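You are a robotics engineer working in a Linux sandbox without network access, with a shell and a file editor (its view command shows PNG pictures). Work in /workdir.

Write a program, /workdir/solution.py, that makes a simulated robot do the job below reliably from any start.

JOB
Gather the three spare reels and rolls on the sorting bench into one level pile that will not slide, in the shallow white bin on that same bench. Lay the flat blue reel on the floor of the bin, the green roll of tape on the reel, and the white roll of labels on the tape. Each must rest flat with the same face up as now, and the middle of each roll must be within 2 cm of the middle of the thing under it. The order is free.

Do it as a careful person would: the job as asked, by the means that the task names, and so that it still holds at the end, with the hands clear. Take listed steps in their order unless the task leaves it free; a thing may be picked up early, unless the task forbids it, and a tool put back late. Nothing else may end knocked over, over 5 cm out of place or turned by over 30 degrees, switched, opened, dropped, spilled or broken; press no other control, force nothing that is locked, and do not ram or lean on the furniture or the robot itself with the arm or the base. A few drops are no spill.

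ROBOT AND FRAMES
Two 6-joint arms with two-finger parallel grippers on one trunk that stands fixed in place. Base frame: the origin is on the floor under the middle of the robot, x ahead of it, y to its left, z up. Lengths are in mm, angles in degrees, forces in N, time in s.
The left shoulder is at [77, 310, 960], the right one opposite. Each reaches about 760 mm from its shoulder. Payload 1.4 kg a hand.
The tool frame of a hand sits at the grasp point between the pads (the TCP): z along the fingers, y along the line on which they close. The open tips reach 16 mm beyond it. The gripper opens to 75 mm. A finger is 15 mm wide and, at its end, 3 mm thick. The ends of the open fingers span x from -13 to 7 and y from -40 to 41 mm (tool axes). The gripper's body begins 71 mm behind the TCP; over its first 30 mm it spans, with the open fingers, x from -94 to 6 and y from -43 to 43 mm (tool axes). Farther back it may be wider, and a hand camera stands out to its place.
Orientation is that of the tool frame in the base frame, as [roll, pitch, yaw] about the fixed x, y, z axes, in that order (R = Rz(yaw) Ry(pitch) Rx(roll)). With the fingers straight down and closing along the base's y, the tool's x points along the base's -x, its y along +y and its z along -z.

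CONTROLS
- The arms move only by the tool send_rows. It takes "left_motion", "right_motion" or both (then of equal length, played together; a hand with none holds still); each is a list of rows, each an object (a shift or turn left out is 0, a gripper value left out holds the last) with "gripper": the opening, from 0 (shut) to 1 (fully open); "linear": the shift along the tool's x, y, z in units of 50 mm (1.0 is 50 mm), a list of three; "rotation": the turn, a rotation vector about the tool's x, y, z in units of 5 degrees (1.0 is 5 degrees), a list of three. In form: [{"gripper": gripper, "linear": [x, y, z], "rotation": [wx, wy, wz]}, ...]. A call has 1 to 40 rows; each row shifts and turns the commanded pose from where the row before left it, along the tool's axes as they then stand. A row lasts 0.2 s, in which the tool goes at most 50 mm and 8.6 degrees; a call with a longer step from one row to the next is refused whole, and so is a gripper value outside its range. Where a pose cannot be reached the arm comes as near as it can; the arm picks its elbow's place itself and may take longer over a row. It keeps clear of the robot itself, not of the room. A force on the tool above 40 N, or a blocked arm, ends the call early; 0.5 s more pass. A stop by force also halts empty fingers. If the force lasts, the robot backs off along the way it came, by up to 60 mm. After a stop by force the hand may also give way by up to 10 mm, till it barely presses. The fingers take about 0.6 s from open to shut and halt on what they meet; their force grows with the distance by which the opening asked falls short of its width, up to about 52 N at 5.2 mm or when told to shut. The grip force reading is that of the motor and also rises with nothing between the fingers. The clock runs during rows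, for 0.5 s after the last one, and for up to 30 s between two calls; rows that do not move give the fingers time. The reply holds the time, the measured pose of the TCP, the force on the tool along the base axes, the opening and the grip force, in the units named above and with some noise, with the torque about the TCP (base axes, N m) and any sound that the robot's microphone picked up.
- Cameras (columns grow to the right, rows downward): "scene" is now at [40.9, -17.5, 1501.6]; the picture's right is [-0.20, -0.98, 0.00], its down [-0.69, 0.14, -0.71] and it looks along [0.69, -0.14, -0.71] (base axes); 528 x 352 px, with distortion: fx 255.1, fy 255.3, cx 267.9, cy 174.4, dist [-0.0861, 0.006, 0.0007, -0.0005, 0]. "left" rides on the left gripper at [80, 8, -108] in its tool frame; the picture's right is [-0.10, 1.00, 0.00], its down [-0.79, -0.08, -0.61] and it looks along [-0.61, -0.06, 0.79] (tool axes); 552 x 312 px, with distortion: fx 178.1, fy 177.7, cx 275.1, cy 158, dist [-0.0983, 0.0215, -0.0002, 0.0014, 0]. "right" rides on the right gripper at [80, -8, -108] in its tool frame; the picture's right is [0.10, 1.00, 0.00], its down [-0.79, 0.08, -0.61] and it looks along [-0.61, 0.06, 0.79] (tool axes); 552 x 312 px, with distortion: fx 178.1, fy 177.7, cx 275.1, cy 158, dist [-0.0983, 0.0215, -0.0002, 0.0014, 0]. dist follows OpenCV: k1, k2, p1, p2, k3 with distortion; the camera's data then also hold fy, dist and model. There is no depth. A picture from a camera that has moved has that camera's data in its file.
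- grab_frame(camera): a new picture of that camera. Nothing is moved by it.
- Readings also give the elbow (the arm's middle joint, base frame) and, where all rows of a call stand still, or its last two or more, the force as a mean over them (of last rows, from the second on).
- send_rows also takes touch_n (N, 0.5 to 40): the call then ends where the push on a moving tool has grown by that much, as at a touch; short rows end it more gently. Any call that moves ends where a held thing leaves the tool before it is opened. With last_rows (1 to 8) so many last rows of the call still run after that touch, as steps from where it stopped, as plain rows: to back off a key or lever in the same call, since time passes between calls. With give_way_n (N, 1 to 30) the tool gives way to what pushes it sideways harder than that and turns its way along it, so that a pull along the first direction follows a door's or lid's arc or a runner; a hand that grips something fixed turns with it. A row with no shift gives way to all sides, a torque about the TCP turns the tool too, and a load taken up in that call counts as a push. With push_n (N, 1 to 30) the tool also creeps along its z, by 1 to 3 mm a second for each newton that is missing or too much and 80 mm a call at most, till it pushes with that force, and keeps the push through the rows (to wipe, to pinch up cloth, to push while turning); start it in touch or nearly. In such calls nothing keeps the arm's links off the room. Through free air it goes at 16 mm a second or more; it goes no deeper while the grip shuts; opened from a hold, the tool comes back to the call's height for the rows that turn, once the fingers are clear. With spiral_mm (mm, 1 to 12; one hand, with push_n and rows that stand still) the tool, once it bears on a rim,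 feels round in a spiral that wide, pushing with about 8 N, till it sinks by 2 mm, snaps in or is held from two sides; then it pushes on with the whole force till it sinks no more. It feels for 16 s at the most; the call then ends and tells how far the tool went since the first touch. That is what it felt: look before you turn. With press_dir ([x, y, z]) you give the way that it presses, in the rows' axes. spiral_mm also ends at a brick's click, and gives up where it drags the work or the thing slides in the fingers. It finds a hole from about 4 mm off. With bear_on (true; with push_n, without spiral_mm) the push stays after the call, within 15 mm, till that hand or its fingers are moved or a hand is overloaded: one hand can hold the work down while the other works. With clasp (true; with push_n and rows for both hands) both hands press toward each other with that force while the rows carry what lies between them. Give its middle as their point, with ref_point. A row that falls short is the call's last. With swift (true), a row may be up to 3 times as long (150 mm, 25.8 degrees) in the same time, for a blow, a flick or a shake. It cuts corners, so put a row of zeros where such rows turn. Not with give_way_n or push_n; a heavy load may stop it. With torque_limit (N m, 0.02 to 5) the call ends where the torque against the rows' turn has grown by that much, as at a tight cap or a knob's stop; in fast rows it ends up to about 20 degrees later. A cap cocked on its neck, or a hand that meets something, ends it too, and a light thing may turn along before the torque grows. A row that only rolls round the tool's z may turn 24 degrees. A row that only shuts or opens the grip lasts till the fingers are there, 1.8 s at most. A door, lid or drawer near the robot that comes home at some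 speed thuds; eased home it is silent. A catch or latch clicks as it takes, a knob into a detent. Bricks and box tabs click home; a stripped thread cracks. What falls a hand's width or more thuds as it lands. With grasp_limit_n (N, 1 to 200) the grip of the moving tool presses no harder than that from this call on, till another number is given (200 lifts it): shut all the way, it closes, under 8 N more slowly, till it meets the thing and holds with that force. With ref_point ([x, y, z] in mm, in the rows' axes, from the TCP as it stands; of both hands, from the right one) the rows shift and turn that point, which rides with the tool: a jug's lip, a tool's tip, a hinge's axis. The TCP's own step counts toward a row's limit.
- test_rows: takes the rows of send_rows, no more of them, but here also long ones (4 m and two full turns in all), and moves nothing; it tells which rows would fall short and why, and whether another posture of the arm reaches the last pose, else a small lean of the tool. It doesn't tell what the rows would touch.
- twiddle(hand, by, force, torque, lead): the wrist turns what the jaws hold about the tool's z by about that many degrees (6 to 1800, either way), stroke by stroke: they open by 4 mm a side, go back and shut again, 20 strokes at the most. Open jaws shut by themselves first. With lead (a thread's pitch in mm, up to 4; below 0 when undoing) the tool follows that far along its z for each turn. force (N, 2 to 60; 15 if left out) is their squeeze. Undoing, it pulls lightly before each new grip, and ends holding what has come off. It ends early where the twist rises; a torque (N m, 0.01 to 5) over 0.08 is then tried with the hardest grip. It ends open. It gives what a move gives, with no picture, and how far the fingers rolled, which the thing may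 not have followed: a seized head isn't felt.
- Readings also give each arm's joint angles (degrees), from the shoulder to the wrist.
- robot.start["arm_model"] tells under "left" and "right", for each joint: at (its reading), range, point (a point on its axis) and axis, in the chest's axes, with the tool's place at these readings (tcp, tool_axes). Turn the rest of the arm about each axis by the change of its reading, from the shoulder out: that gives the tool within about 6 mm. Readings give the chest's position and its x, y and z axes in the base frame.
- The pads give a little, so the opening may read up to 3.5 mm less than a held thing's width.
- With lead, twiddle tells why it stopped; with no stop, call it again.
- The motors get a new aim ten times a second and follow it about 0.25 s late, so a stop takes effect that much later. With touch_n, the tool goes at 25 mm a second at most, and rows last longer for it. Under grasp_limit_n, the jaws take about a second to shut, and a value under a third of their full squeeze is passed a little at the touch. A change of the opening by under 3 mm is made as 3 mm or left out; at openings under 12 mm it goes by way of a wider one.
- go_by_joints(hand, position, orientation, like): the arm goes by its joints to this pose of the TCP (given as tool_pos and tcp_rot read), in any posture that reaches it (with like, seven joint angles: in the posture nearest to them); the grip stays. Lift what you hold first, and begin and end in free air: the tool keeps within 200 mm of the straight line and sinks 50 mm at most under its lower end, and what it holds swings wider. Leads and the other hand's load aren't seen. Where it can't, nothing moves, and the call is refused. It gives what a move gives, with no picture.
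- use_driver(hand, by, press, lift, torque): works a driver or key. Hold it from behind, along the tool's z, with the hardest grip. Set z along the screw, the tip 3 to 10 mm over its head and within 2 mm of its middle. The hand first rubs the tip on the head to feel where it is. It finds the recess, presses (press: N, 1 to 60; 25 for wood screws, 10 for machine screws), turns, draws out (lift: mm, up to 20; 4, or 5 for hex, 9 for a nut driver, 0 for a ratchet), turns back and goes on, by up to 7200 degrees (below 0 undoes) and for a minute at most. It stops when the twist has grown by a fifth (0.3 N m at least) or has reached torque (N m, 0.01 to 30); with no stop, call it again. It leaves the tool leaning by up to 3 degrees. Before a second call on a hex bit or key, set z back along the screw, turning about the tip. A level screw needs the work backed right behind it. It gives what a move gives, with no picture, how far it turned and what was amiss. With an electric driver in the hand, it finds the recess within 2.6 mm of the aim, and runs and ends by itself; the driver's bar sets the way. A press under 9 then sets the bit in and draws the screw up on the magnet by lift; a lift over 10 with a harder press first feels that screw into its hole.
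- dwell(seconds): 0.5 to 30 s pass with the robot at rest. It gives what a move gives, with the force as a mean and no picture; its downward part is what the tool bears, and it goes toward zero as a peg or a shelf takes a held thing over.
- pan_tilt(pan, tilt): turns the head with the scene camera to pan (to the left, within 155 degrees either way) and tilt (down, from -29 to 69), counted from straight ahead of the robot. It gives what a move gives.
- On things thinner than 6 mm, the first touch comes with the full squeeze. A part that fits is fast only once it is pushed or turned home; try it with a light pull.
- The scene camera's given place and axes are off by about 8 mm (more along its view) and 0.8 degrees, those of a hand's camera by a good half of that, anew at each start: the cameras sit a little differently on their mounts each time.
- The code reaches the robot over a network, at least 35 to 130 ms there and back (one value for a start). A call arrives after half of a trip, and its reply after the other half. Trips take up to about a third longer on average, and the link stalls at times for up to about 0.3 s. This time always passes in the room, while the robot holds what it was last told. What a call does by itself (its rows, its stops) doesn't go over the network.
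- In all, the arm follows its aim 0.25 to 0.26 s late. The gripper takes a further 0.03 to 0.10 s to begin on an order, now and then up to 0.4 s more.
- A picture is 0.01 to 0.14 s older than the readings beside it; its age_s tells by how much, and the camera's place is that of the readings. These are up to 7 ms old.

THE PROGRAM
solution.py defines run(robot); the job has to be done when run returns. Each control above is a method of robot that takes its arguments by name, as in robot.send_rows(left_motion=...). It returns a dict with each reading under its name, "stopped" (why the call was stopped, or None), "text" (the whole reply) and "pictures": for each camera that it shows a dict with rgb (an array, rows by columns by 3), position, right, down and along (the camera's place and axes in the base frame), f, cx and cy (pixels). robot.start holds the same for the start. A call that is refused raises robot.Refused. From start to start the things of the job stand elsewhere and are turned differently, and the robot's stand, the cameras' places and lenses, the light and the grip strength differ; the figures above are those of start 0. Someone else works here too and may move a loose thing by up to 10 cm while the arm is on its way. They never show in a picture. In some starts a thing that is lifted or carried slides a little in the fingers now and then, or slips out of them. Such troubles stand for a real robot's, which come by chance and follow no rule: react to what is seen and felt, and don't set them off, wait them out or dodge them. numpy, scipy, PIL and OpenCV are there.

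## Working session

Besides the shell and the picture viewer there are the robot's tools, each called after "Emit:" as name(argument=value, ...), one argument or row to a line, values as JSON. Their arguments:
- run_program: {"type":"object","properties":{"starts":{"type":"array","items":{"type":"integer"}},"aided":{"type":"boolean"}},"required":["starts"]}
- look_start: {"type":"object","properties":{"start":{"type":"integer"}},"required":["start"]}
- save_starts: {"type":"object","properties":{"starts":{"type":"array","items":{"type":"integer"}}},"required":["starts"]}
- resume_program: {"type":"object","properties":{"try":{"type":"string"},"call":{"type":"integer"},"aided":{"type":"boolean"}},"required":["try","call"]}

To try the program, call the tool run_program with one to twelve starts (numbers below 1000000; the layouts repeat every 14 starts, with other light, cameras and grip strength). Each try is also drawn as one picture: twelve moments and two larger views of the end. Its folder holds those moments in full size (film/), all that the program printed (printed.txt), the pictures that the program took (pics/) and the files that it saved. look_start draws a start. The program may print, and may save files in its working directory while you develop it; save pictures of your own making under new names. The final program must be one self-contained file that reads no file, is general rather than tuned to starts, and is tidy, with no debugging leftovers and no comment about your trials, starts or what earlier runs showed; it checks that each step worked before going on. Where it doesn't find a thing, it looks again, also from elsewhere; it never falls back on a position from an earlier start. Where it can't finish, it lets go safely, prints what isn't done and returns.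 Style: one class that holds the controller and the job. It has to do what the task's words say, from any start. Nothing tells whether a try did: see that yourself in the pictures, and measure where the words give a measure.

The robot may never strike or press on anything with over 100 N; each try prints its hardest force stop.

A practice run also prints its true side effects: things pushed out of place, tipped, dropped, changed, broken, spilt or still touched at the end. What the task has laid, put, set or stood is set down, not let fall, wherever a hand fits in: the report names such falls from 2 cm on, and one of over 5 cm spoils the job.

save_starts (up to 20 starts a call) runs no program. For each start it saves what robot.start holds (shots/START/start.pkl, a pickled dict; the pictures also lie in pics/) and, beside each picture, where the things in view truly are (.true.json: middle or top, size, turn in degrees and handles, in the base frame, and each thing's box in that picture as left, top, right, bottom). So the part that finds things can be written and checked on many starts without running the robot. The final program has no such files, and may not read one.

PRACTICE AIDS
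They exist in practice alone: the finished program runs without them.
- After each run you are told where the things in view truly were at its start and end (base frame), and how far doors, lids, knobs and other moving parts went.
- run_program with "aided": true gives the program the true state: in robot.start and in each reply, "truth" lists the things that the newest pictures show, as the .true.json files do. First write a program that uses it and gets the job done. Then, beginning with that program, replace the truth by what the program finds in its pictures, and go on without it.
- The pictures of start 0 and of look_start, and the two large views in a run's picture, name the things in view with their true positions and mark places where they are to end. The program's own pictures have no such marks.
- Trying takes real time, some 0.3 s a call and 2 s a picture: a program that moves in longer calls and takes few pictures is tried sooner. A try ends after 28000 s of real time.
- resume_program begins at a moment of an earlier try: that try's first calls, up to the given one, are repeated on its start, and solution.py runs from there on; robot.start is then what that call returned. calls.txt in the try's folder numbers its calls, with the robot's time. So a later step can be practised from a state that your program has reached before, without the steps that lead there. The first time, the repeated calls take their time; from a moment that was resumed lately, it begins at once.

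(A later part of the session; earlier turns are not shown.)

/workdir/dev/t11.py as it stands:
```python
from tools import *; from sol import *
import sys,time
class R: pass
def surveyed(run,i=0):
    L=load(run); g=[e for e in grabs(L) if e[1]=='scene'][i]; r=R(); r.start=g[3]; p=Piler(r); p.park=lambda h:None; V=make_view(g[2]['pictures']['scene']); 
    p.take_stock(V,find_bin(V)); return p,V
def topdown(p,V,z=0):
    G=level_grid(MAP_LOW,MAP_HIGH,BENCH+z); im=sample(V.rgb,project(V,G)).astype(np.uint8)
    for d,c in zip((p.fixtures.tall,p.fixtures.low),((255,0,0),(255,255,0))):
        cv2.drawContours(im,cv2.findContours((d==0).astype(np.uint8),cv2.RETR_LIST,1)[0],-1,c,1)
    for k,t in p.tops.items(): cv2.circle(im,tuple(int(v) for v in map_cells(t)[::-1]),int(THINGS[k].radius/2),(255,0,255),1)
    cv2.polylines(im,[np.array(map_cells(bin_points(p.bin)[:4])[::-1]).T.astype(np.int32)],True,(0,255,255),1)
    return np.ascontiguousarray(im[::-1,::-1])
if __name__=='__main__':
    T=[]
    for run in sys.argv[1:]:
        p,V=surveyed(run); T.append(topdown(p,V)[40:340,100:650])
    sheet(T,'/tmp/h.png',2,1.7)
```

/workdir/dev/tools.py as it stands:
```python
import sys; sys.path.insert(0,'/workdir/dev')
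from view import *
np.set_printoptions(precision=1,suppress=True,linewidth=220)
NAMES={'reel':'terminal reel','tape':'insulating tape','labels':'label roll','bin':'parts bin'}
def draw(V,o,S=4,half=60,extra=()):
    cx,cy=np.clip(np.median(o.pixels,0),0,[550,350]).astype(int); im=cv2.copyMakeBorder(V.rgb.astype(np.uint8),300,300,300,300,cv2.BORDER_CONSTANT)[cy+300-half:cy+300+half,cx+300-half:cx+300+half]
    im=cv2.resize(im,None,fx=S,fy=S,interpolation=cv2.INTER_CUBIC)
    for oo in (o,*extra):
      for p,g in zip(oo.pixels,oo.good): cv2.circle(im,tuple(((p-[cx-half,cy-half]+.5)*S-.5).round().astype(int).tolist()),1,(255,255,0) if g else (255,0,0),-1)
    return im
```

```bash
cd /workdir; cat dev/part1.py; cat dev/build.sh
```

```text
"""Pile the blue reel, the green tape and the white label roll in the white bin.

The head camera maps the bench. Every grasp and every set-down is then steered by the
hand's own camera, which is first calibrated on the fingers that it sees.
Lengths are in mm, angles in degrees.
"""
from functools import partial
from itertools import product
from types import SimpleNamespace

import cv2
import numpy as np
from scipy.spatial.transform import Rotation

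UP = np.array([0.0, 0.0, 1.0])
BENCH = 820.0
TALL, LOW = 135.0, 45.0  # the heights of the boxes and of the other fixtures on the bench
MAP_LOW, MAP_HIGH, MAP_STEP = np.array([200.0, -700.0]), np.array([950.0, 700.0]), 2.0

# waist: the radius at half height, whose edges show in views flatter than waist_slope.
# grip: how far below the top the fingertips reach. run_up: how far short of the thing the fingers come down.
# colours: of the top, the waist and the foot. face: the radii between which the top has its colour.
# rings: inner edges of coloured rings on the top. likeness: the least quality of a fit from afar.
THINGS = {
    "reel": SimpleNamespace(
        name="blue reel", radius=35.0, height=22.0, waist=31.0, waist_slope=0.45, grip=17.5, run_up=22.0,
        colours=("blue", "wire", "blue"), face=(14, 30), rings=[(10.4, "blue")], likeness=0.44),
    "tape": SimpleNamespace(
        name="green tape", radius=31.0, height=19.0, waist=31.0, waist_slope=2.0, grip=14.5, run_up=8.0,
        colours=("lime", "lime", "green"), face=(23, 28), rings=[(20.5, "lime"), (16.6, "cream")], likeness=0.25),
    "labels": SimpleNamespace(
        name="white label roll", radius=30.0, height=45.0, waist=26.0, waist_slope=2.0, grip=21.0, run_up=8.0,
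        colours=("white", "white", "white"), face=(14, 26), rings=[(10.4, "white")], likeness=0.65),
}
ORDER = ("reel", "tape", "labels")
BIN = SimpleNamespace(half=np.array([103.5, 73.5]), height=50.0, lip=4.5, wall=7.0, floor=3.0)

ARM_AXIS = {"left": np.array([60.0, 300.0]), "right": np.array([60.0, -300.0])}
SIDE = {"left": 1.0, "right": -1.0}
OTHER = {"left": "right", "right": "left"}
OPENING = 75.0
SQUEEZE = 25.0
PINCH, TIP, CAMERA_EDGE = np.array([[0.0, 0.0, 12.0], [7.0, 0.0, 16.0], [90.0, 0.0, -100.0]])  # in the tool frame
EASY_STRETCH, FULL_STRETCH = 496.0, 506.0  # from the shoulder to the wrist
CREEP = 3.0  # how far the soft arm slides outward as it sets a thing down
TILTS = range(15, 56, 5)  # of the fingers, from straight down
SWINGS = sorted(range(-105, 106, 15), key=abs)  # of the hand's heading, from the arm's own

HEAD_SPREAD, HAND_SPREAD = [10, 10, 1, 0.5, 0.5, 0.1], [15, 15, 12, 5, 5, 0.1]  # see fit_outline
MOST_ROUNDS, MOST_MOVES = 12, 8  # surveys in all, and moves after each


# ---------------------------------------------------------------- geometry

def unit(vector):
    return vector / np.linalg.norm(vector, axis=-1, keepdims=True)


def turn(vector):
    """Rotation matrix of a rotation vector in degrees."""
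    return Rotation.from_rotvec(vector, degrees=True).as_matrix()


def turn_between(start, end):
    """The smallest rotation that takes one direction to another."""
    return Rotation.align_vectors([end], [start])[0].as_matrix()


def angle_between(a, b):
    return float(np.degrees(np.arccos(np.clip(unit(a) @ unit(b), -1, 1))))


def ahead(heading):
    """The level direction of a heading."""
    return np.array([np.cos(np.radians(heading)), np.sin(np.radians(heading)), 0.0])


def attitude(heading, tilt):
    """Tool axes that close level, with the fingers tilted from straight down toward a heading."""
    return turn(heading * UP) @ turn([0, -tilt, 0]) @ np.diag([-1.0, 1.0, -1.0])


def heading_frame(axes):
    """The level directions along and across a tool's heading, and up, as rows."""
    return np.array([np.cross(axes[:, 1], UP), axes[:, 1], UP])


def to_polar(hand, point):
    """Bearing, distance and height of a point about an arm's first joint."""
    x, y = point[:2] - ARM_AXIS[hand]
    return np.array([np.degrees(np.arctan2(y, x)), np.hypot(x, y), point[2]])


def from_polar(hand, bearing, distance, height):
    return np.append(ARM_AXIS[hand], height) + distance * ahead(bearing)


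def stretch(hand, position, axes):
    """How far the wrist is from the shoulder in a pose; infinite where the wrist cannot bend to it."""
    upper, fore, elbow_offset = 264.0, 252.3, 13.8
    bearing, distance, height = to_polar(hand, position - 166.4 * axes[:, 2] - 44.0 * axes[:, 0])
    link = unit(np.array([axes[:, 2] @ ahead(bearing), axes[2, 2]]))
    wrist = np.array([distance - 20.0, height - 960.0]) - 74.0 * link
    span = np.linalg.norm(wrist)
    if not 150 < span < upper + fore:
        return np.inf
    fore_slope = np.arctan2(wrist[1], wrist[0]) - np.arccos((fore**2 + span**2 - upper**2) / (2 * fore * span))
    bend = np.degrees(fore_slope - np.arctan2(link[1], link[0])) - elbow_offset
    return span if abs(bend) < 78 else np.inf


def sweep(hand, start, end, step):
    """Poses from one (position, axes) to another, swung about the arm's first joint."""
    a, b = to_polar(hand, start[0]), to_polar(hand, end[0])
    first, last = turn(-a[0] * UP) @ start[1], turn(-b[0] * UP) @ end[1]
    twist = Rotation.from_matrix(first.T @ last).as_rotvec(degrees=True)
    length = np.linalg.norm((b - a) * [np.radians(max(a[1], b[1])), 1, 1])
    count = int(np.ceil(max(length / step, (np.linalg.norm(twist) + abs(b[0] - a[0])) / 6, 1e-3)))
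    poses = []
    for part in np.arange(1, count + 1) / count:
        polar = a + part * (b - a)
        poses.append((from_polar(hand, *polar), turn(polar[0] * UP) @ first @ turn(part * twist)))
    return poses


def finger_points(gap, side):
    """Points on one finger's inner and outer faces, in the tool frame."""
    sections = ((16, 3), (4, 5), (-12, 8), (-26, 13), (-45, 19), (-65, 25))
    return np.array([(x, side * (gap / 2 + y), z) for z, thick in sections for y in (0, thick)
                     for x in np.linspace(7, 0.74 * (z - 13) - 7, 3)])


def hand_points(gap):
    """Points on the fingers, the gripper's body and its camera, in the tool frame."""
    body = [(x, y, z) for x in (6, -44, -94) for y in (-45, -15, 15, 45) for z in (-71, -101)]
    wrist = [(-44 + 35 * x, 35 * y, z) for x, y, _ in map(ahead, range(0, 360, 60)) for z in (-140, -190)]
    stalk = [(x, y, -112) for x in (25, 45, 65) for y in (-12, 12)]
    camera = [(x, y, z) for x, z in ((70, -114), (90, -100), (103, -118)) for y in (-20, 0, 20)]
    return np.vstack([finger_points(gap, 1), finger_points(gap, -1), body, wrist, stalk, camera])


def rim_points(kind):
    """Points round a thing's top and foot, from the middle of its top."""
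    thing = THINGS[kind]
    return np.array([thing.radius * ahead(angle) - z * UP for angle in range(0, 360, 30) for z in (0, thing.height)])


def grasp_position(kind, top, axes, short=0.0):
    """Where the TCP stands to pinch a thing's sides, with the tips and the camera clear of what it rests on."""
    thing = THINGS[kind]
    depth = min(thing.grip, thing.height - 10 + (axes @ (CAMERA_EDGE - TIP))[2])
    return top + ((axes @ (PINCH - TIP))[2] - depth) * UP - axes @ PINCH - short * heading_frame(axes)[0]


def strain(room, span):
    """The cost of a pose that leaves little room round the hand or stretches the arm far."""
    return (max(22 - room, 0) / 4) ** 2 + (max(span - EASY_STRETCH + 8, 0) / 7) ** 2


def least(grasps):
    """The cost of the cheapest grasp; high if there is none."""
    return min((cost for cost, _ in grasps.values()), default=100.0)


def apart(a, b):
    """Level distance between points."""
    return np.linalg.norm((a - b)[..., :2], axis=-1)


# ---------------------------------------------------------------- pictures

def ramp(value, zero, one):
    return np.clip((value - zero) / (one - zero), 0, 1).astype(np.float32)


def make_view(picture):
    """A picture with its camera and with colour maps, taken relative to the bench's green mat."""
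    rgb = picture["rgb"].astype(np.float32)
    soft = cv2.GaussianBlur(rgb, (0, 0), 0.8)
    log = np.log(soft + 10)
    tones = np.dstack([log[..., 0] - log[..., 1], log[..., 2] - log[..., 1], log[..., 1]])
    red, blue, _ = np.moveaxis(tones, -1, 0)
    mat = (red < -0.35) & (-0.6 < blue) & (blue < -0.08) & (blue > red + 0.1)
    red, blue, light = np.moveaxis(tones - (np.median(tones[mat], 0) if mat.sum() > 500 else [-0.6, -0.26, 4.7]), -1, 0)
    maps = {
        "mat": ramp(red, 0.35, 0.2) * ramp(np.abs(blue), 0.3, 0.18) * ramp(light, -1.0, -0.75),
        "blue": ramp(blue - 0.5 * red, 0.22, 0.65),
        "lime": ramp(0.7 * red - 1.3 * blue, 0.12, 0.26) * ramp(red, 0.45, 0.2),
        "white": ramp(red, 0.2, 0.4) * ramp(np.abs(blue - 0.26), 0.42, 0.25) * ramp(light, -0.3, 0.15)
        * ramp(red - blue, 0.72, 0.55),
        "cream": ramp(red, 0.25, 0.55) * ramp(blue, 0.25, 0.1) * ramp(light, -1.1, -0.4),
        "brown": ramp(red - blue, 0.6, 0.8) * ramp(red, 0.5, 0.7),
        "black": ramp(light, -0.25, -0.6) * ramp(blue, 0.9, 0.6),
        "bright": soft.mean(-1),
    }
    maps["wire"] = np.maximum(maps["brown"], ramp(red, 0.25, 0.5) * ramp(blue, 0.55, 0.35) * ramp(light, -0.4, -0.8))
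    maps["green"] = 0.6 * ramp(red, 0.35, 0.2) * ramp(blue, 0.45, 0.2) + 0.4 * maps["lime"]
    return SimpleNamespace(rgb=rgb, maps=maps, shown=np.ones(rgb.shape[:2], np.float32),
                           origin=np.array(picture["position"], float),
                           axes=np.array([picture["right"], picture["down"], picture["along"]], float),
                           focal=np.array([picture["f"], picture.get("fy", picture["f"])]),
                           middle=np.array([picture["cx"], picture["cy"]]), dist=picture.get("dist", np.zeros(5)))


def project(view, points):
    local = (points - view.origin) @ view.axes.T
    depth = np.maximum(local[..., 2], 1.0)
    x, y = local[..., 0] / depth, local[..., 1] / depth
    k1, k2, p1, p2, k3 = view.dist
    r2 = np.minimum(x * x + y * y, 5.0)
    gain = 1 + r2 * (k1 + r2 * (k2 + r2 * k3))
    bent = np.stack([x * gain + 2 * p1 * x * y + p2 * (r2 + 2 * x * x),
                     y * gain + 2 * p2 * x * y + p1 * (r2 + 2 * y * y)], -1)
    return np.clip(bent * view.focal + view.middle, -2000, 2000)


def sample(image, pixels):
    pixels = pixels.astype(np.float32)
    return cv2.remap(image, pixels[..., 0], pixels[..., 1], cv2.INTER_LINEAR)


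def hide(view, points):
    """Mark the part of the picture that a body in front of the camera covers."""
    hull = cv2.convexHull(np.round(project(view, points)).astype(np.int32))
    cv2.fillConvexPoly(view.shown, hull, 0)
    cv2.polylines(view.shown, [hull], True, 0, 4)


def level_grid(low, high, height, step=MAP_STEP):
    """A grid of points at one height, between two corners."""
    x, y = np.meshgrid(np.arange(low[0], high[0], step), np.arange(low[1], high[1], step), indexing="ij")
    return np.dstack([x, y, np.full_like(x, height)])


def mean_under(image, mask):
    return cv2.filter2D(image, -1, mask.astype(np.float32) / mask.sum())


def peaks(points, scores, spacing, count):
    """The best-scored points, some distance apart."""
    found = []
    while len(found) < count and len(points):
        found.append(points[scores.argmax()])
        far = np.linalg.norm(points - found[-1], axis=1) > spacing
        points, scores = points[far], scores[far]
    return found


def spot_round(view, kind, low, high, top, count):
    """The likeliest middles of a thing's top face at a given height."""
    thing, border = THINGS[kind], 24
    grid = level_grid(low - border * MAP_STEP, high + border * MAP_STEP, top)
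    pixels = project(view, grid)
    colour, bright = sample(view.maps[thing.colours[0]], pixels), sample(view.maps["bright"], pixels)
    radius = np.hypot(*np.mgrid[-border:border + 1, -border:border + 1]) * MAP_STEP
    face = mean_under(colour, (radius >= thing.face[0]) & (radius <= thing.face[1]))
    beyond = mean_under(colour, np.abs(radius - thing.radius - 9) < 3)
    hub = mean_under(bright, radius < 6) / (mean_under(bright, (radius > 14) & (radius < 26)) + 1)
    hollow = np.maximum(ramp(hub, 0.95, 0.6), ramp(mean_under(colour, radius < 8), 0.6, 0.2))
    score = ramp(face, 0.3, 0.8) * hollow * (1 - 0.7 * beyond)
    likely = np.pad(score[border:-border, border:-border] > 0.1, border)
    return peaks(grid[likely], score[likely], 25.0, count)


def spot_bin(view, middle, leeway, yaws):
    """The likeliest middle and yaw of the white bin's rim, from its silhouette near a guessed middle."""
    step, border = 4.0, 60
    grid = level_grid(middle - leeway - border * step, middle + leeway + border * step, middle[2], step)
    pixels = project(view, grid)
    contrast = sample((view.maps["white"] - 0.5) * view.shown, pixels)
    eye = view.origin - middle
    best = (-1.0, None, None)
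    for yaw in yaws:
        rim = bin_corners(BIN.half, 0.0) @ turn(yaw * UP).T
        foot = bin_corners(BIN.half - BIN.lip, -BIN.height) @ turn(yaw * UP).T
        foot = eye + (foot - eye) * eye[2] / (eye[2] + BIN.height)
        hull = cv2.convexHull(np.round(np.vstack([rim, foot])[:, 1::-1] / step + border).astype(np.int32))
        shape = cv2.fillConvexPoly(np.zeros((2 * border + 1,) * 2, np.uint8), hull, 1)
        band = np.ones((9, 9), np.uint8)
        inside, outside = shape - cv2.erode(shape, band), cv2.dilate(shape, band) - shape
        score = (mean_under(contrast, inside) - mean_under(contrast, outside))[border:-border, border:-border]
        cell = np.unravel_index(score.argmax(), score.shape)
        if score[cell] > best[0]:
            best = (score[cell], grid[border:-border, border:-border][cell], yaw)
    return best[1:]


def bin_corners(half, z):
    return np.array([[x * half[0], y * half[1], z] for x, y in ((1, 1), (1, -1), (-1, -1), (-1, 1))])


def round_outline(kind, eye):
    """The edges of a thing that an eye in the thing's frame sees: (points, along, outward, colour)."""
    thing = THINGS[kind]
    facing, distance = np.arctan2(eye[1], eye[0]), np.hypot(eye[0], eye[1])
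    limit = np.arccos(min(thing.radius / distance, 0.9))
    near, far = np.linspace(0.15 - limit, limit - 0.15, 16), np.linspace(limit, 2 * np.pi - limit, 26)

    def arc(radius, z, angles, rise, colour, sign=1):
        out = np.column_stack([np.cos(facing + angles), np.sin(facing + angles), 0 * angles])
        return radius * out + z * UP, np.cross(UP, out), sign * out + rise * UP, colour

    top, waist, foot = thing.colours
    edges = [arc(thing.radius, 0, far if eye[2] > 0 else near, 1, top),
             arc(thing.radius, -thing.height, near if eye[2] > -thing.height else far, -1, foot)]
    if waist != top:
        edges.append(arc(thing.radius, -1.5, near, -1, top))
    if eye[2] < thing.waist_slope * (distance - thing.radius):
        for sign in (1, -1):
            out = np.tile(ahead(np.degrees(facing + sign * np.arccos(thing.waist / distance))), (4, 1))
            points = thing.waist * out - np.linspace(0.35, 0.65, 4)[:, None] * thing.height * UP
            edges.append((points, np.tile(UP, (4, 1)), out, waist))
    if eye[2] > 0.25 * distance:
        edges += [arc(radius, 0, np.linspace(0, 2 * np.pi, 20, endpoint=False), 0, colour, -1)
                  for radius, colour in thing.rings]
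    return edges


def bin_outline(eye):
    """The bin's silhouette: the foot of the walls that face the eye and the rim of the others."""
    edges = []
    for axis, sign in ((0, 1), (0, -1), (1, 1), (1, -1)):
        out, along = sign * np.eye(3)[axis], np.eye(3)[1 - axis]
        foot_shows = (eye @ out - BIN.half[axis]) * BIN.height > BIN.lip * eye[2]
        half, z = (BIN.half - BIN.lip, -BIN.height) if foot_shows else (BIN.half, 0.0)
        points = half[axis] * out + z * UP + np.linspace(-0.9, 0.9, 20)[:, None] * half[1 - axis] * along
        edges.append((points, np.tile(along, (20, 1)), np.tile(out, (20, 1)), "white"))
    return edges


def finger_outline(gap, _eye):
    """The inner and outer edges of both fingers as the hand's camera sees them, in the tool frame."""
    z = np.linspace(10, -24, 14)
    inner = np.column_stack([np.interp(z, [-26, -2, 13], [-35.5, -19.8, -6.9]), 0 * z + gap / 2 + 0.4, z])
    outer = np.column_stack([0 * z + 6.5, gap / 2 + np.interp(z, [-24, -12, 10], [12.2, 7.4, 3.5]), z])
    edges = []
    for side in (1, -1):
        for line, out in ((inner, -side), (outer, side)):
            points = line * [1, side, 1]
            edges.append((points, unit(np.gradient(points, axis=0)), np.tile([0.0, out, 0.0], (len(z), 1)), "black"))
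    return edges


def find_edges(view, pixels, normals, colour, width):
    """How far along each normal an edge lies that has the colour inside it, and how sure that is (0 to 1)."""
    steps = np.arange(-width - 2, width + 2.01, 0.5)
    probes = pixels[:, None] + steps[:, None] * normals[:, None]
    aside = normals[:, None, ::-1] * [1, -1]
    rgb = sum(sample(view.rgb, probes + k * aside) for k in (-1, 0, 1)) / 3
    slope = np.linalg.norm(rgb[:, 4:] - rgb[:, :-4], axis=-1)
    slope = (slope[:, :-2] + 2 * slope[:, 1:-1] + slope[:, 2:]) / 4
    before, at, after = slope[:, :-2], slope[:, 1:-1], slope[:, 2:]
    member = sample(view.maps[colour], probes)
    inside, drop, steps = member[:, :-8], member[:, :-8] - member[:, 8:], steps[4:-4]
    sure = np.where(drop > 0.25, 1.0, 0.5 * (inside > 0.5) * (at > 12)) * (at > 7) * (at >= np.maximum(before, after))
    score = sure * np.sqrt(at) * (0.3 + drop) * np.exp(-0.5 * (steps / width) ** 2)
    best = (np.arange(len(pixels)), score.argmax(1))
    fraction = 0.25 * (before - after)[best] / np.minimum((before - 2 * at + after)[best], -1e-6)
    return steps[best[1]] + np.clip(fraction, -0.25, 0.25), sure[best]


def fit_outline(view, outline, centre, axes, spread, slack=8.0):
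    """Fit a body's pose to the picture's edges.

    spread is the doubt in the given pose (three shifts, three turns) and slack how far off, in mm,
    an edge is looked for. The result's quality is the share of the outline that lies on an edge.
    """
    state, prior = np.zeros(6), np.diag(1 / np.square(spread, dtype=float))
    size = np.array(view.rgb.shape[1::-1])
    widest = slack * view.focal[0] / np.linalg.norm(centre - view.origin)

    def pixels_of(points, at):
        return project(view, centre + at[:3] + points @ (turn(at[3:]) @ axes).T)

    for width in (max(widest, 3), max(0.6 * widest, 2.5), max(0.3 * widest, 2.5), 2, 2):
        edges = outline((view.origin - centre - state[:3]) @ turn(state[3:]) @ axes)
        points, along, outward = (np.vstack([edge[i] for edge in edges]) for i in range(3))
        colours = np.concatenate([[edge[3]] * len(edge[0]) for edge in edges])
        pixels = pixels_of(points, state)
        normals = unit((pixels_of(points + 0.2 * along, state) - pixels)[:, ::-1] * [1, -1] + 1e-9)
        normals[np.sum(normals * (pixels_of(points + 0.2 * outward, state) - pixels), 1) < 0] *= -1
        offsets, found = np.zeros((2, len(points)))
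        for colour in set(colours):
            rows = colours == colour
            offsets[rows], found[rows] = find_edges(view, pixels[rows], normals[rows], colour, width)
        shown = np.all((pixels > 5) & (pixels < size - 6), 1) & (sample(view.shown, pixels[None])[0] > 0.5)
        found *= shown & np.all((pixels > width + 3) & (pixels < size - width - 4), 1)
        slopes = np.column_stack([np.sum((pixels_of(points, state + 0.1 * nudge) - pixels) * normals, 1) / 0.1
                                  for nudge in np.eye(6)])
        change = np.zeros(6)
        for scale in np.maximum(0.5, width * 0.7 ** np.arange(7)):
            weights = 2 * found / (1 + ((offsets - slopes @ change) / scale) ** 2) ** 2
            stiffness = slopes.T @ (slopes * weights[:, None]) + prior
            change = np.linalg.solve(stiffness, slopes.T @ (weights * offsets) - prior @ state)
        state = state + change
    good = found * (np.abs(offsets - slopes @ change) < 1.0)
    return SimpleNamespace(centre=centre + state[:3], axes=turn(state[3:]) @ axes,
                           quality=good.sum() / max(shown.sum(), 0.6 * len(good)))


def scan_outline(view, edges, points, count):
    """Those of many points where an unturned outline lies best on the picture's edges."""
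    support = np.zeros(len(points))
    for line, _, outward, colour in edges:
        pixels, typical = project(view, points[:, None] + line[::2]), points.mean(0) + line[::2]
        across = 2 * unit(project(view, typical + outward[::2]) - project(view, typical))
        inside, outside = (sample(view.maps[colour], pixels + way) for way in (-across, across))
        contrast = np.linalg.norm(sample(view.rgb, pixels - across) - sample(view.rgb, pixels + across), axis=-1)
        support += np.sum(sample(view.shown, pixels) * (inside - outside + inside * ramp(contrast, 8, 40)), 1)
    return peaks(points, support, 7.0, count)


def find_near(view, kind, top, leeway):
    """The best fit of a thing that lies about flat, within some distance of an expected top."""
    outline, size = partial(round_outline, kind), leeway // 10 * 10 + 20
    lattice = np.mgrid[-size:size + 1:2.5, -size:size + 1:2.5, -size:size + 1:10].reshape(3, -1).T
    shifts = lattice @ turn_between(UP, top - view.origin).T
    points = top + shifts[(apart(shifts, 0) <= leeway + 5) & (np.abs(shifts[:, 2]) <= 16)]
    fits = [fit_outline(view, outline, point, np.eye(3), HAND_SPREAD, 3.0)
            for point in scan_outline(view, outline(view.origin - top), points, 4)]
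    return max(fits, key=lambda fit: fit.quality - angle_between(fit.axes[:, 2], UP) / 100)


def find_held(view, kind, top, axes):
    """The best fit of a held thing, which may have slid down in the fingers."""
    fits = [fit_outline(view, partial(round_outline, kind), top - drop * UP, axes, [4, 4, 4, 4, 4, 0.1], 5.0)
            for drop in (0, 5, 10, 15)]
    return max(fits, key=lambda fit: fit.quality - np.linalg.norm(fit.centre - top) / 150)


def find_far(view, kind, low, high, height, spread):
    """Good fits of a thing whose top is at a given height, anywhere in a level window."""
    outline = partial(round_outline, kind)
    fits = [fit_outline(view, outline, point, np.eye(3), spread)
            for point in spot_round(view, kind, low, high, height, 5)]
    fits = [fit_outline(view, outline, fit.centre, fit.axes, spread, 4.0) for fit in fits]
    return [fit for fit in fits if fit.quality > THINGS[kind].likeness]


def find_bin(view):
    """The pose of the white bin's rim in a view of the whole bench, or None."""
    grid = level_grid(MAP_LOW, MAP_HIGH, BENCH + BIN.height, 4.0)
    white = cv2.blur(sample(view.maps["white"], project(view, grid)), (33, 33))
    middle, yaw = spot_bin(view, grid[np.unravel_index(white.argmax(), white.shape)], 130.0, range(0, 180, 5))
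    fit = fit_outline(view, bin_outline, middle, turn(yaw * UP), [15, 15, 3, 0.3, 0.3, 4], 10.0)
    return fit if fit.quality > 0.45 else None


def find_fingers(view, gap):
    """Fit the open fingers in a view that is given in the tool frame."""
    points, _, outward = (np.vstack([edge[i] for edge in finger_outline(gap, None)]) for i in range(3))
    shifts = np.mgrid[-12:13:2, -12:13:2, -16:17:4].reshape(3, -1).T.astype(float)
    inside, outside = (sample(view.maps["black"], project(view, points + way * outward + shifts[:, None]))
                       for way in (-1.5, 1.5))
    shift = shifts[(inside - outside).mean(1).argmax()]
    return fit_outline(view, partial(finger_outline, gap), shift, np.eye(3), [6, 6, 8, 0.01, 0.01, 0.01], 3.0)


def bin_points(pose):
    """The corners of the bin's rim and foot."""
    return pose.centre + np.vstack([bin_corners(BIN.half, 0.0), bin_corners(BIN.half, -BIN.height)]) @ pose.axes.T


def beyond_rim(pose, points):
    """Level distance of points outside the bin's outer edge, negative within it."""
    excess = np.abs((points - pose.centre) @ pose.axes)[..., :2] - BIN.half
    return np.linalg.norm(np.maximum(excess, 0), axis=-1) + np.minimum(excess.max(-1), 0)


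def map_fixtures(view):
    """Distance maps of the bench's edge and of the tall and low things on it, but for what the view hides."""
    def seen(image, height):
        return sample(image, project(view, level_grid(MAP_LOW, MAP_HIGH, BENCH + height))) > 0.5

    def tidy(mask, size):
        return cv2.morphologyEx(mask.astype(np.uint8), cv2.MORPH_OPEN, np.ones((size, size), np.uint8))

    def distance_to(mask):
        return cv2.distanceTransform((mask == 0).astype(np.uint8), cv2.DIST_L2, 5) * MAP_STEP

    def filled(mask):
        for contour in cv2.findContours(mask, cv2.RETR_EXTERNAL, cv2.CHAIN_APPROX_SIMPLE)[0]:
            cv2.fillConvexPoly(mask, cv2.convexHull(contour), 1)
        return mask

    mat = tidy(seen(view.maps["mat"], 0), 15)
    bench = cv2.fillConvexPoly(np.zeros_like(mat), cv2.convexHull(cv2.findNonZero(mat)), 1)
    covered = 1 - view.maps["mat"]
    boxes = np.maximum(view.maps["blue"], view.maps["brown"])
    boxes = cv2.morphologyEx(boxes, cv2.MORPH_CLOSE, np.ones((9, 9), np.uint8))
    tall = filled(tidy(bench & seen(covered * view.shown, 0) & seen(boxes, 50) & seen(boxes, 100), 9))
    low = tidy(bench & seen(covered * view.shown, 0) & seen(covered * view.shown, 15), 7)
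    return SimpleNamespace(edge=distance_to(bench == 0), tall=distance_to(tall), low=distance_to(low))


def map_cells(points):
    """Indices of points in the maps of the bench."""
    cells = np.round((np.clip(points[..., :2], MAP_LOW, MAP_HIGH - MAP_STEP) - MAP_LOW) / MAP_STEP).astype(int)
    return cells[..., 0], cells[..., 1]
#!/bin/bash
cd /workdir
if [ "$1" = final ]; then cat dev/part1.py dev/part2.py > solution.py; else cat dev/part1.py dev/part2.py dev/tail.py > solution.py; fi
cat dev/part1.py dev/part2.py > dev/sol.py
python3 -c "import ast;ast.parse(open('solution.py').read())"
```

```bash
cd /workdir; ls runs | tail -8; ls runs/019_start1009; cat dev/tail.py; cat runs/019_start1009/trace.txt | head -120
```

```text
018_start1013
018_start1014
018_start1015
018_start1016
018_start1017
018_start1020
018_start1021
019_start1009
calls.txt
film
film.png
log.pkl
pics
printed.txt
solution.py
trace.txt


# ======== development only
import pickle as _pk, time as _tm, traceback as _tb
_LOG = []; _TXT = []; _ST = {'depth': 0, 'truth': {}, 'pic': None, 'npic': 0}
np.set_printoptions(precision=1, suppress=True, linewidth=250)
_NM = {'reel': 'terminal reel', 'tape': 'insulating tape', 'labels': 'label roll', 'bin': 'parts bin'}
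def _say(*a): _TXT.append('  ' * _ST['depth'] + ' '.join(str(x) for x in a))
def _short(v):
    if isinstance(v, np.ndarray):
        if v.shape == (3, 3): return 'R(h%.0f t%.1f r%.1f)' % (np.degrees(np.arctan2(-v[0, 1], v[1, 1])), np.degrees(np.arccos(np.clip(-v[2, 2], -1, 1))), np.degrees(v[2, 1]))
        return str(v) if v.size < 7 else 'arr'
    if isinstance(v, SimpleNamespace):
        if hasattr(v, 'rgb'): return 'view'
        return '{' + ' '.join(f'{k}={_short(x)}' for k, x in vars(v).items()) + '}'
    if isinstance(v, (tuple, list)): return '(' + ', '.join(_short(x) for x in v) + ')'
    if isinstance(v, float): return '%.1f' % v
    return str(v)
class _Spy:
    def __init__(s, r): s.r = r; s.start = r.start; s.Refused = r.Refused; s.n = 0; s.last = r.start
    def __getattr__(s, name):
        def call(**k):
            r = getattr(s.r, name)(**k); s.n += 1
            for t in r.get('truth', []): _ST['truth'][t['name']] = t
            if name == 'grab_frame':
                _ST['npic'] += 1; _ST['pic'] = _ST['npic']
                _LOG.append(('grab', k['camera'], r, s.last, dict(_ST['truth']), _ST['npic']))
                _say('#%d PIC %d %s' % (s.n, _ST['npic'], k['camera']), *['%s%s t%s' % (a, np.array(t['centre']), t['tilt']) for a, b in _NM.items() for t in r.get('truth', []) if t['name'] == b])
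            else:
                s.last = r; _LOG.append((name, k, r))
                for h in SIDE:
                    if h + '_motion' in k:
                        _say('#%d' % s.n, 't%.1f' % r['time'], h[0], len(k[h + '_motion']), 'rows ->', np.array(r[h + '_tool_pos']), 'F', np.array(r[h + '_contact_force']), 'gap', r[h + '_finger_gap'], r[h + '_gripper_force'], r['stopped'] or '', *[x for x in r if 'reach' in x or 'sound' in x or 'heard' in x], *([r['text'][-200:]] if r['stopped'] else []))
            return r
        return call
def _trace(name):
    f = getattr(Piler, name)
    def g(self, *a, **k):
        _say(name, *[_short(x) for x in a]); _ST['depth'] += 1
        try:
            v = f(self, *a, **k)
            if v is not None: _say('=>', _short(v))
            return v
        except Exception as e:
            _say('!!', repr(e)); raise
        finally: _ST['depth'] -= 1
    setattr(Piler, name, g)
for _n in ('rise settle travel park sight track measure_load sight_goal align_to_bin survey plan look_from_above approach pick set_down carry recover draw choose_site search inspect hover lower').split():
    if hasattr(Piler, _n): _trace(_n)
_fit = fit_outline
def fit_outline(view, outline, centre, axes, spread, slack=8.0):
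    o = _fit(view, outline, centre, axes, spread, slack)
    what = getattr(outline, 'args', ['bin'])[0]
    _LOG.append(('fit', _ST['pic'], what, o, {k: getattr(view, k) for k in ('origin', 'axes')}, (centre, axes, spread, slack)))
    if (o.quality > .4 and (slack != 8 or what == 'bin')) or spread[0] in (4, 5): _say('fit', what, 'q%.2f' % o.quality, o.centre, 'moved', o.centre - centre, 'n', np.degrees(o.axes[:2, 2]))
    return o
_near = find_near
def find_near(view, kind, top, leeway):
    _LOG.append(('near', _ST['pic'], kind, top, leeway, view.origin, view.axes, np.packbits(view.shown > .5)))
    global _say
    keep = _say; _say = lambda *a: None
    try: o = _near(view, kind, top, leeway)
    finally: _say = keep
    _say('near', kind, 'q%.2f' % o.quality, o.centre, 'n', np.degrees(o.axes[:2, 2]))
    return o
def run(robot):
    import builtins
    global print
    def print(*a): builtins.print(*a); _say('PRINT', *a)
    p = Piler(_Spy(robot))
    try: p.work()
    except Exception: builtins.print(_tb.format_exc()[-900:])
    finally:
        builtins.print('time', p.reading['time'], 'pics', _ST['npic'], 'calls', p.robot.n)
        open('trace.txt', 'w').write('\n'.join(_TXT) + '\n'); _pk.dump(_LOG, open('log.pkl', 'wb'))
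recover
  park left
  park right
survey
  #2 PIC 1 scene reel[715. 266. 831.] t0 tape[480. 179. 829.] t0 labels[ 637. -314.  842.] t0 bin[510. -44. 845.] t0
  fit bin q1.00 [504.5 -51.  866.8] moved [ 2.5 -1.  -3.2] n [0.1 0.1]
  fit reel q0.62 [706.9 256.1 841.8] moved [ 0.3  0.  -0.1] n [0.2 0.1]
  fit tape q0.62 [473.2 171.2 839.1] moved [ 0. -0.  0.] n [-0.1 -0. ]
  fit labels q1.00 [ 629.3 -320.5  864.6] moved [ 0.2 -0.1 -0.2] n [ 0.1 -0. ]
  fit labels q0.43 [726.1 -87.3 865. ] moved [-0. -0. -0.] n [ 0. -0.]
choose_site
approach reel
  plan reel
    => {cost=28.1 hand=left tilt=55 take=36.1 short=16 top=[634.2 203.  842. ]}
  park right
  look_from_above left reel [706.9 256.1 842. ] 36.1 55
    travel left [654.5 217.9 966.4] R(h36 t55.0 r0.0)
      rise left 1039.7
      #3 t61.5 l 25 rows -> [649.2 215.5 971. ] F [ 1.  -0.7  0.6] gap 74.9 0.0 
    #4 PIC 2 left reel[715. 266. 831.] t0 tape[480. 179. 829.] t0 labels[ 637. -314.  842.] t0 bin[510. -44. 845.] t0
    fit 74.9 q0.71 [ 6.4 -1.8 -3.5] moved [ 0.4  0.2 -3.5] n [0. 0.]
    sight left view reel [706.9 256.1 842. ] 45.0
      near reel q0.80 [714.5 272.4 828.7] n [3.8 0.7]
      => [723.7 274.1 834. ]
    => (view, [723.7 274.1 834. ])
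  plan reel
    => {cost=39.6 hand=left tilt=55 take=37.8 short=20 top=[635.7 200.9 842. ]}
  => ({cost=39.6 hand=left tilt=55 take=37.8 short=20 top=[635.7 200.9 842. ]}, [723.7 274.1 834. ])
draw reel {cost=39.6 hand=left tilt=55 take=37.8 short=20 top=[635.7 200.9 842. ]} [723.7 274.1 834. ]
  pick reel {cost=39.6 hand=left tilt=55 take=37.8 short=20 top=[635.7 200.9 842. ]} [723.7 274.1 834. ]
    travel left [698.5 254.6 883.4] R(h38 t55.0 r0.0)
      rise left 971.0
      #5 t63.4 l 5 rows -> [673.7 259.2 890.2] F [-10.5   2.2   0.1] gap 74.9 0.0 
    #6 PIC 3 left reel[715. 266. 831.] t0 tape[480. 179. 829.] t0 labels[ 637. -314.  842.] t0 bin[510. -44. 845.] t0
    sight left view reel [723.7 274.1 834. ] 25.0
      near reel q0.71 [723.1 272.5 833.2] n [-0.  -0.3]
      => [723.1 272.2 833.1]
    settle left [697.9 252.7 862.5] R(h38 t55.0 r0.0) (6, 2.5, 8)
      #7 t64.8 l 4 rows -> [693.2 252.6 846. ] F [ 5.1 -1.   0.6] gap 74.9 0.1 
      #8 t66.0 l 3 rows -> [698.9 252.1 865.1] F [-6.1  1.3 -0.5] gap 74.9 0.0 
    track left reel [723.1 272.2 833.1]
      #9 PIC 4 left reel[715. 266. 831.] t0 tape[480. 179. 829.] t0 labels[ 637. -314.  842.] t0 bin[510. -44. 845.] t0
      fit reel q0.20 [722.6 272.4 837.7] moved [-0.5  0.3  4.5] n [0.5 0. ]
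      !! RuntimeError('the blue reel has moved')
    !! RuntimeError('the blue reel has moved')
  !! RuntimeError('the blue reel has moved')
PRINT Trouble: the blue reel has moved.
recover
  park left
    rise left 1010.0
      #10 t68.7 l 10 rows -> [621.5 260.1 997.9] F [-3.5  1.9 -4.1] gap 74.9 0.1 
      #11 t69.6 l 2 rows -> [ 625.   257.9 1020.1] F [-1.3  0.8 -1.7] gap 74.9 0.1 
    #12 t74.8 l 23 rows -> [ 151.4  552.3 1038.6] F [1.8 5.  3.7] gap 74.9 0.2 
  park right
survey
  #14 PIC 5 scene reel[715. 266. 831.] t0 tape[480. 179. 829.] t0 labels[ 637. -314.  842.] t0 bin[510. -44. 845.] t0
  fit bin q1.00 [504.5 -51.  866.8] moved [ 2.5 -1.  -3.2] n [0.1 0.1]
  fit reel q0.62 [706.8 255.9 841.9] moved [ 0.2  0.1 -0.1] n [0.2 0. ]
  fit tape q0.63 [473.1 171.4 839.1] moved [-0. -0.  0.] n [-0.1 -0. ]
  fit labels q1.00 [ 629.3 -320.5  864.6] moved [ 0.2 -0.1 -0.2] n [ 0.1 -0. ]
  fit labels q0.43 [725.9 -87.6 864.9] moved [-0.1 -0.1 -0. ] n [ 0. -0.]
choose_site
approach reel
  plan reel
    => {cost=39.6 hand=left tilt=55 take=37.7 short=20 top=[635.6 200.8 842. ]}
  park right
  look_from_above left reel [723.6 273.9 834. ] 37.7 55
    travel left [672.4 234.2 958.4] R(h38 t55.0 r0.0)
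      rise left 1038.5
      #15 t82.2 l 24 rows -> [638.9 232.9 964.5] F [ 0.4 -0.4  0.8] gap 74.9 0.1 
    #16 PIC 6 left reel[715. 266. 831.] t0 tape[480. 179. 829.] t0 labels[ 637. -314.  842.] t0 bin[510. -44. 845.] t0
    fit 74.9 q0.79 [ 7.  -1.9 -3.9] moved [-1.   0.1  4.1] n [0. 0.]
    sight left view reel [723.6 273.9 834. ] 45.0
      near reel q0.81 [724.3 273.1 834.2] n [ 0.2 -0. ]
      => [724.9 273.1 834.5]
    => (view, [724.9 273.1 834.5])
  plan reel
  !! RuntimeError('the blue reel cannot be brought to its place')
PRINT Trouble: the blue reel cannot be brought to its place.
recover
  park left
    rise left 1010.0
      #17 t83.8 l 4 rows -> [616.9 238.4 998.4] F [ 2.1 -0.6 -1.6] gap 74.9 0.2 
      #18 t84.8 l 2 rows -> [ 614.5  235.9 1009.7] F [ 0.4  0.6 -1.4] gap 74.9 0.0 
    #19 t90.2 l 24 rows -> [ 152.7  556.1 1039.2] F [1.1 3.3 1.3] gap 74.9 0.1 
  park right
survey
  #21 PIC 7 scene reel[715. 266. 831.] t0 tape[480. 179. 829.] t0 labels[ 637. -314.  842.] t0 bin[510. -44. 845.] t0
  fit bin q1.00 [504.5 -51.  866.8] moved [ 2.5 -1.  -3.2] n [0.1 0.1]
  fit reel q0.61 [707.2 256.1 841.8] moved [ 0.2  0.2 -0.1] n [0.2 0. ]
  fit tape q0.66 [473.1 171.5 839. ] moved [ 0.  0. -0.] n [-0.  0.]
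  fit labels q1.00 [ 629.4 -320.5  864.6] moved [ 0.2 -0.1 -0.2] n [ 0.1 -0. ]
  fit labels q0.43 [726.  -87.5 865. ] moved [-0.2 -0.1 -0. ] n [ 0. -0.]
choose_site
approach reel
  plan reel
  park right
  look_from_above left reel [725.2 273.3 834.5] -3.9 45
    travel left [671.9 276.9 943.3] R(h-4 t45.0 r0.0)
      rise left 1039.2
      #22 t97.2 l 23 rows -> [655.9 269.8 948. ] F [ 1.6 -0.1  1. ] gap 74.9 0.1 
    #23 PIC 8 left reel[715. 266. 831.] t0 tape[480. 179. 829.] t0 labels[ 637. -314.  842.] t0 bin[510. -44. 845.] t0
    fit 74.9 q0.97 [ 7.  -1.8 -3.4] moved [1.  0.2 0.6] n [-0.  0.]
    sight left view reel [725.2 273.3 834.5] 45.0
      near reel q0.87 [720.6 263.1 829.8] n [0.2 2.4]
      => [721.1 268.  829.9]
    => (view, [721.1 268.  829.9])
  plan reel
    => {cost=31.9 hand=left tilt=55 take=37.2 short=16 top=[635.5 201.6 842. ]}
  => ({cost=31.9 hand=left tilt=55 take=37.2 short=16 top=[635.5 201.6 842. ]}, [721.1 268.  829.9])
draw reel {cost=31.9 hand=left tilt=55 take=37.2 short=16 top=[635.5 201.6 842. ]} [721.1 268.  829.9]
  pick reel {cost=31.9 hand=left tilt=55 take=37.2 short=16 top=[635.5 201.6 842. ]} [721.1 268.  829.9]
    travel left [695.7 248.8 879.3] R(h37 t55.0 r0.0)
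      rise left 948.0
      #24 t100.2 l 10 rows -> [679.7 250.4 887.1] F [-1.6  0.2  1.4] gap 74.9 0.0 
    #25 PIC 9 left reel[715. 266. 831.] t0 tape[480. 179. 829.] t0 labels[ 637. -314.  842.] t0 bin[510. -44. 845.] t0
    sight left view reel [721.1 268.  829.9] 25.0
      near reel q0.67 [722.7 271.6 833.2] n [ 1.1 -2.4]
      => [723.8 269.3 833.1]
    settle left [698.4 250.1 862.5] R(h37 t55.0 r0.0) (6, 2.5, 8)
```

```bash
cd /workdir; cat dev/moved.py dev/t23.py dev/t24.py dev/t25.py; python3 dev/moved.py 'runs/019_*'
```

```text
"""how far anything but the three things has moved in aided runs"""
from tools import *
import glob,sys
for f in sorted(sum((glob.glob(f'runs/{g}/log.pkl') for g in sys.argv[1:]),[])):
    L=load(f.split('/')[1]); seen={}
    for e in L:
        if e[0]=='grab':
            for t in e[2].get('truth',[]):
                if t['name'] in ('parts bin','tote box','parts tray','sealed motor can carton'): seen.setdefault(t['name'],[]).append(t['centre'])
    m={k:round(float(np.linalg.norm(np.array(v[-1])-v[0]))) for k,v in seen.items()}
    if any(m.values()): print(f.split('/')[1],{k:v for k,v in m.items() if v})
from t11 import *
run=sys.argv[1]; L=load(run); G=[e for e in grabs(L) if e[1]=='scene']
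last=[g for g in G if g[5]<=int(sys.argv[2])][-1]; call=int(sys.argv[3])
r=R(); r.start=last[3]; p=Piler(r); V=make_view(last[2]['pictures']['scene']); p.take_stock(V,find_bin(V))
e=[e for e in L if e[0] not in ('fit','near')][call-1]; h='left' if 'left_motion' in e[1] else 'right'; rr=e[2]
axes=Rotation.from_euler('xyz',rr[h+'_tcp_rot'],degrees=True).as_matrix(); P=np.array(rr[h+'_tool_pos'])+hand_points(75)@axes.T
im=topdown(p,V)[::-1,::-1].copy()
for nm in ('sealed motor can carton','tote box'):
    t=last[4].get(nm) or G[-1][4].get(nm)
    if not t: continue
    c=np.array(t['centre'])+bin_corners(np.array(t['size'])/2,0)@turn(t['yaw']*UP).T
    cv2.polylines(im,[np.array(map_cells(c)[::-1]).T.astype(np.int32)],True,(255,255,255),1)
for q in P: cv2.circle(im,tuple(int(v) for v in map_cells(q)[::-1]),1,(0,0,255) if q[2]>965 else (0,255,0),-1)
sheet([np.ascontiguousarray(im[::-1,::-1])[30:300,250:650]],'/tmp/h.png',1,2.4)
from t11 import *
import json,glob
from PIL import Image
def picture(path):
    d=json.load(open(path[:-4]+'.json')); d['rgb']=np.array(Image.open(path).convert('RGB')); return d
def from_pic(path):
    r=R(); r.start={}; p=Piler(r); V=make_view(picture(path)); p.take_stock(V,find_bin(V)); return p,V
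if __name__=='__main__':
    p,V=from_pic(sorted(glob.glob('runs/018_start1009/pics/*_scene.png'))[-1]); print(p.tops,p.bin.centre)
    sheet([topdown(p,V)[30:330,80:500]],'/tmp/h.png',1,2.4)
    print(p.grasps('reel',p.tops['reel'],22),p.draws('reel'))
from t24 import *
p,V=from_pic(sorted(glob.glob('runs/018_start1009/pics/*_scene.png'))[-1]); p.drift['left']=np.array([8,10,0.])
top=p.tops['reel']; body=hand_points(75); others=p.neighbours('reel',top)
for short in (0,10,20):
  print('short',short)
  for swing in (0,10,15,20,25,30,35,40,45,60):
    s=''
    for tilt in (35,40,45,50,55):
        h=to_polar('left',top+p.drift['left'])[0]+swing; A=attitude(h,tilt); P=grasp_position('reel',top,A,short)
        span=p.stretch('left',P+p.drift['left'],A); pts=P+body@A.T
        s+=' | %4.0f r%3.0f %3.0f'%(span,p.clearance(pts,others),p.clearance(pts-22*ahead(h),others))
    print('%3d'%swing,s)
for swing in (-15,-30,-45): print(swing, p.clearance(np.vstack(top+np.linspace(0,-45,6)[:,None,None]*ahead(-swing)+rim_points('reel')),others))
print(p.clearance(top+rim_points('reel'),others))
```

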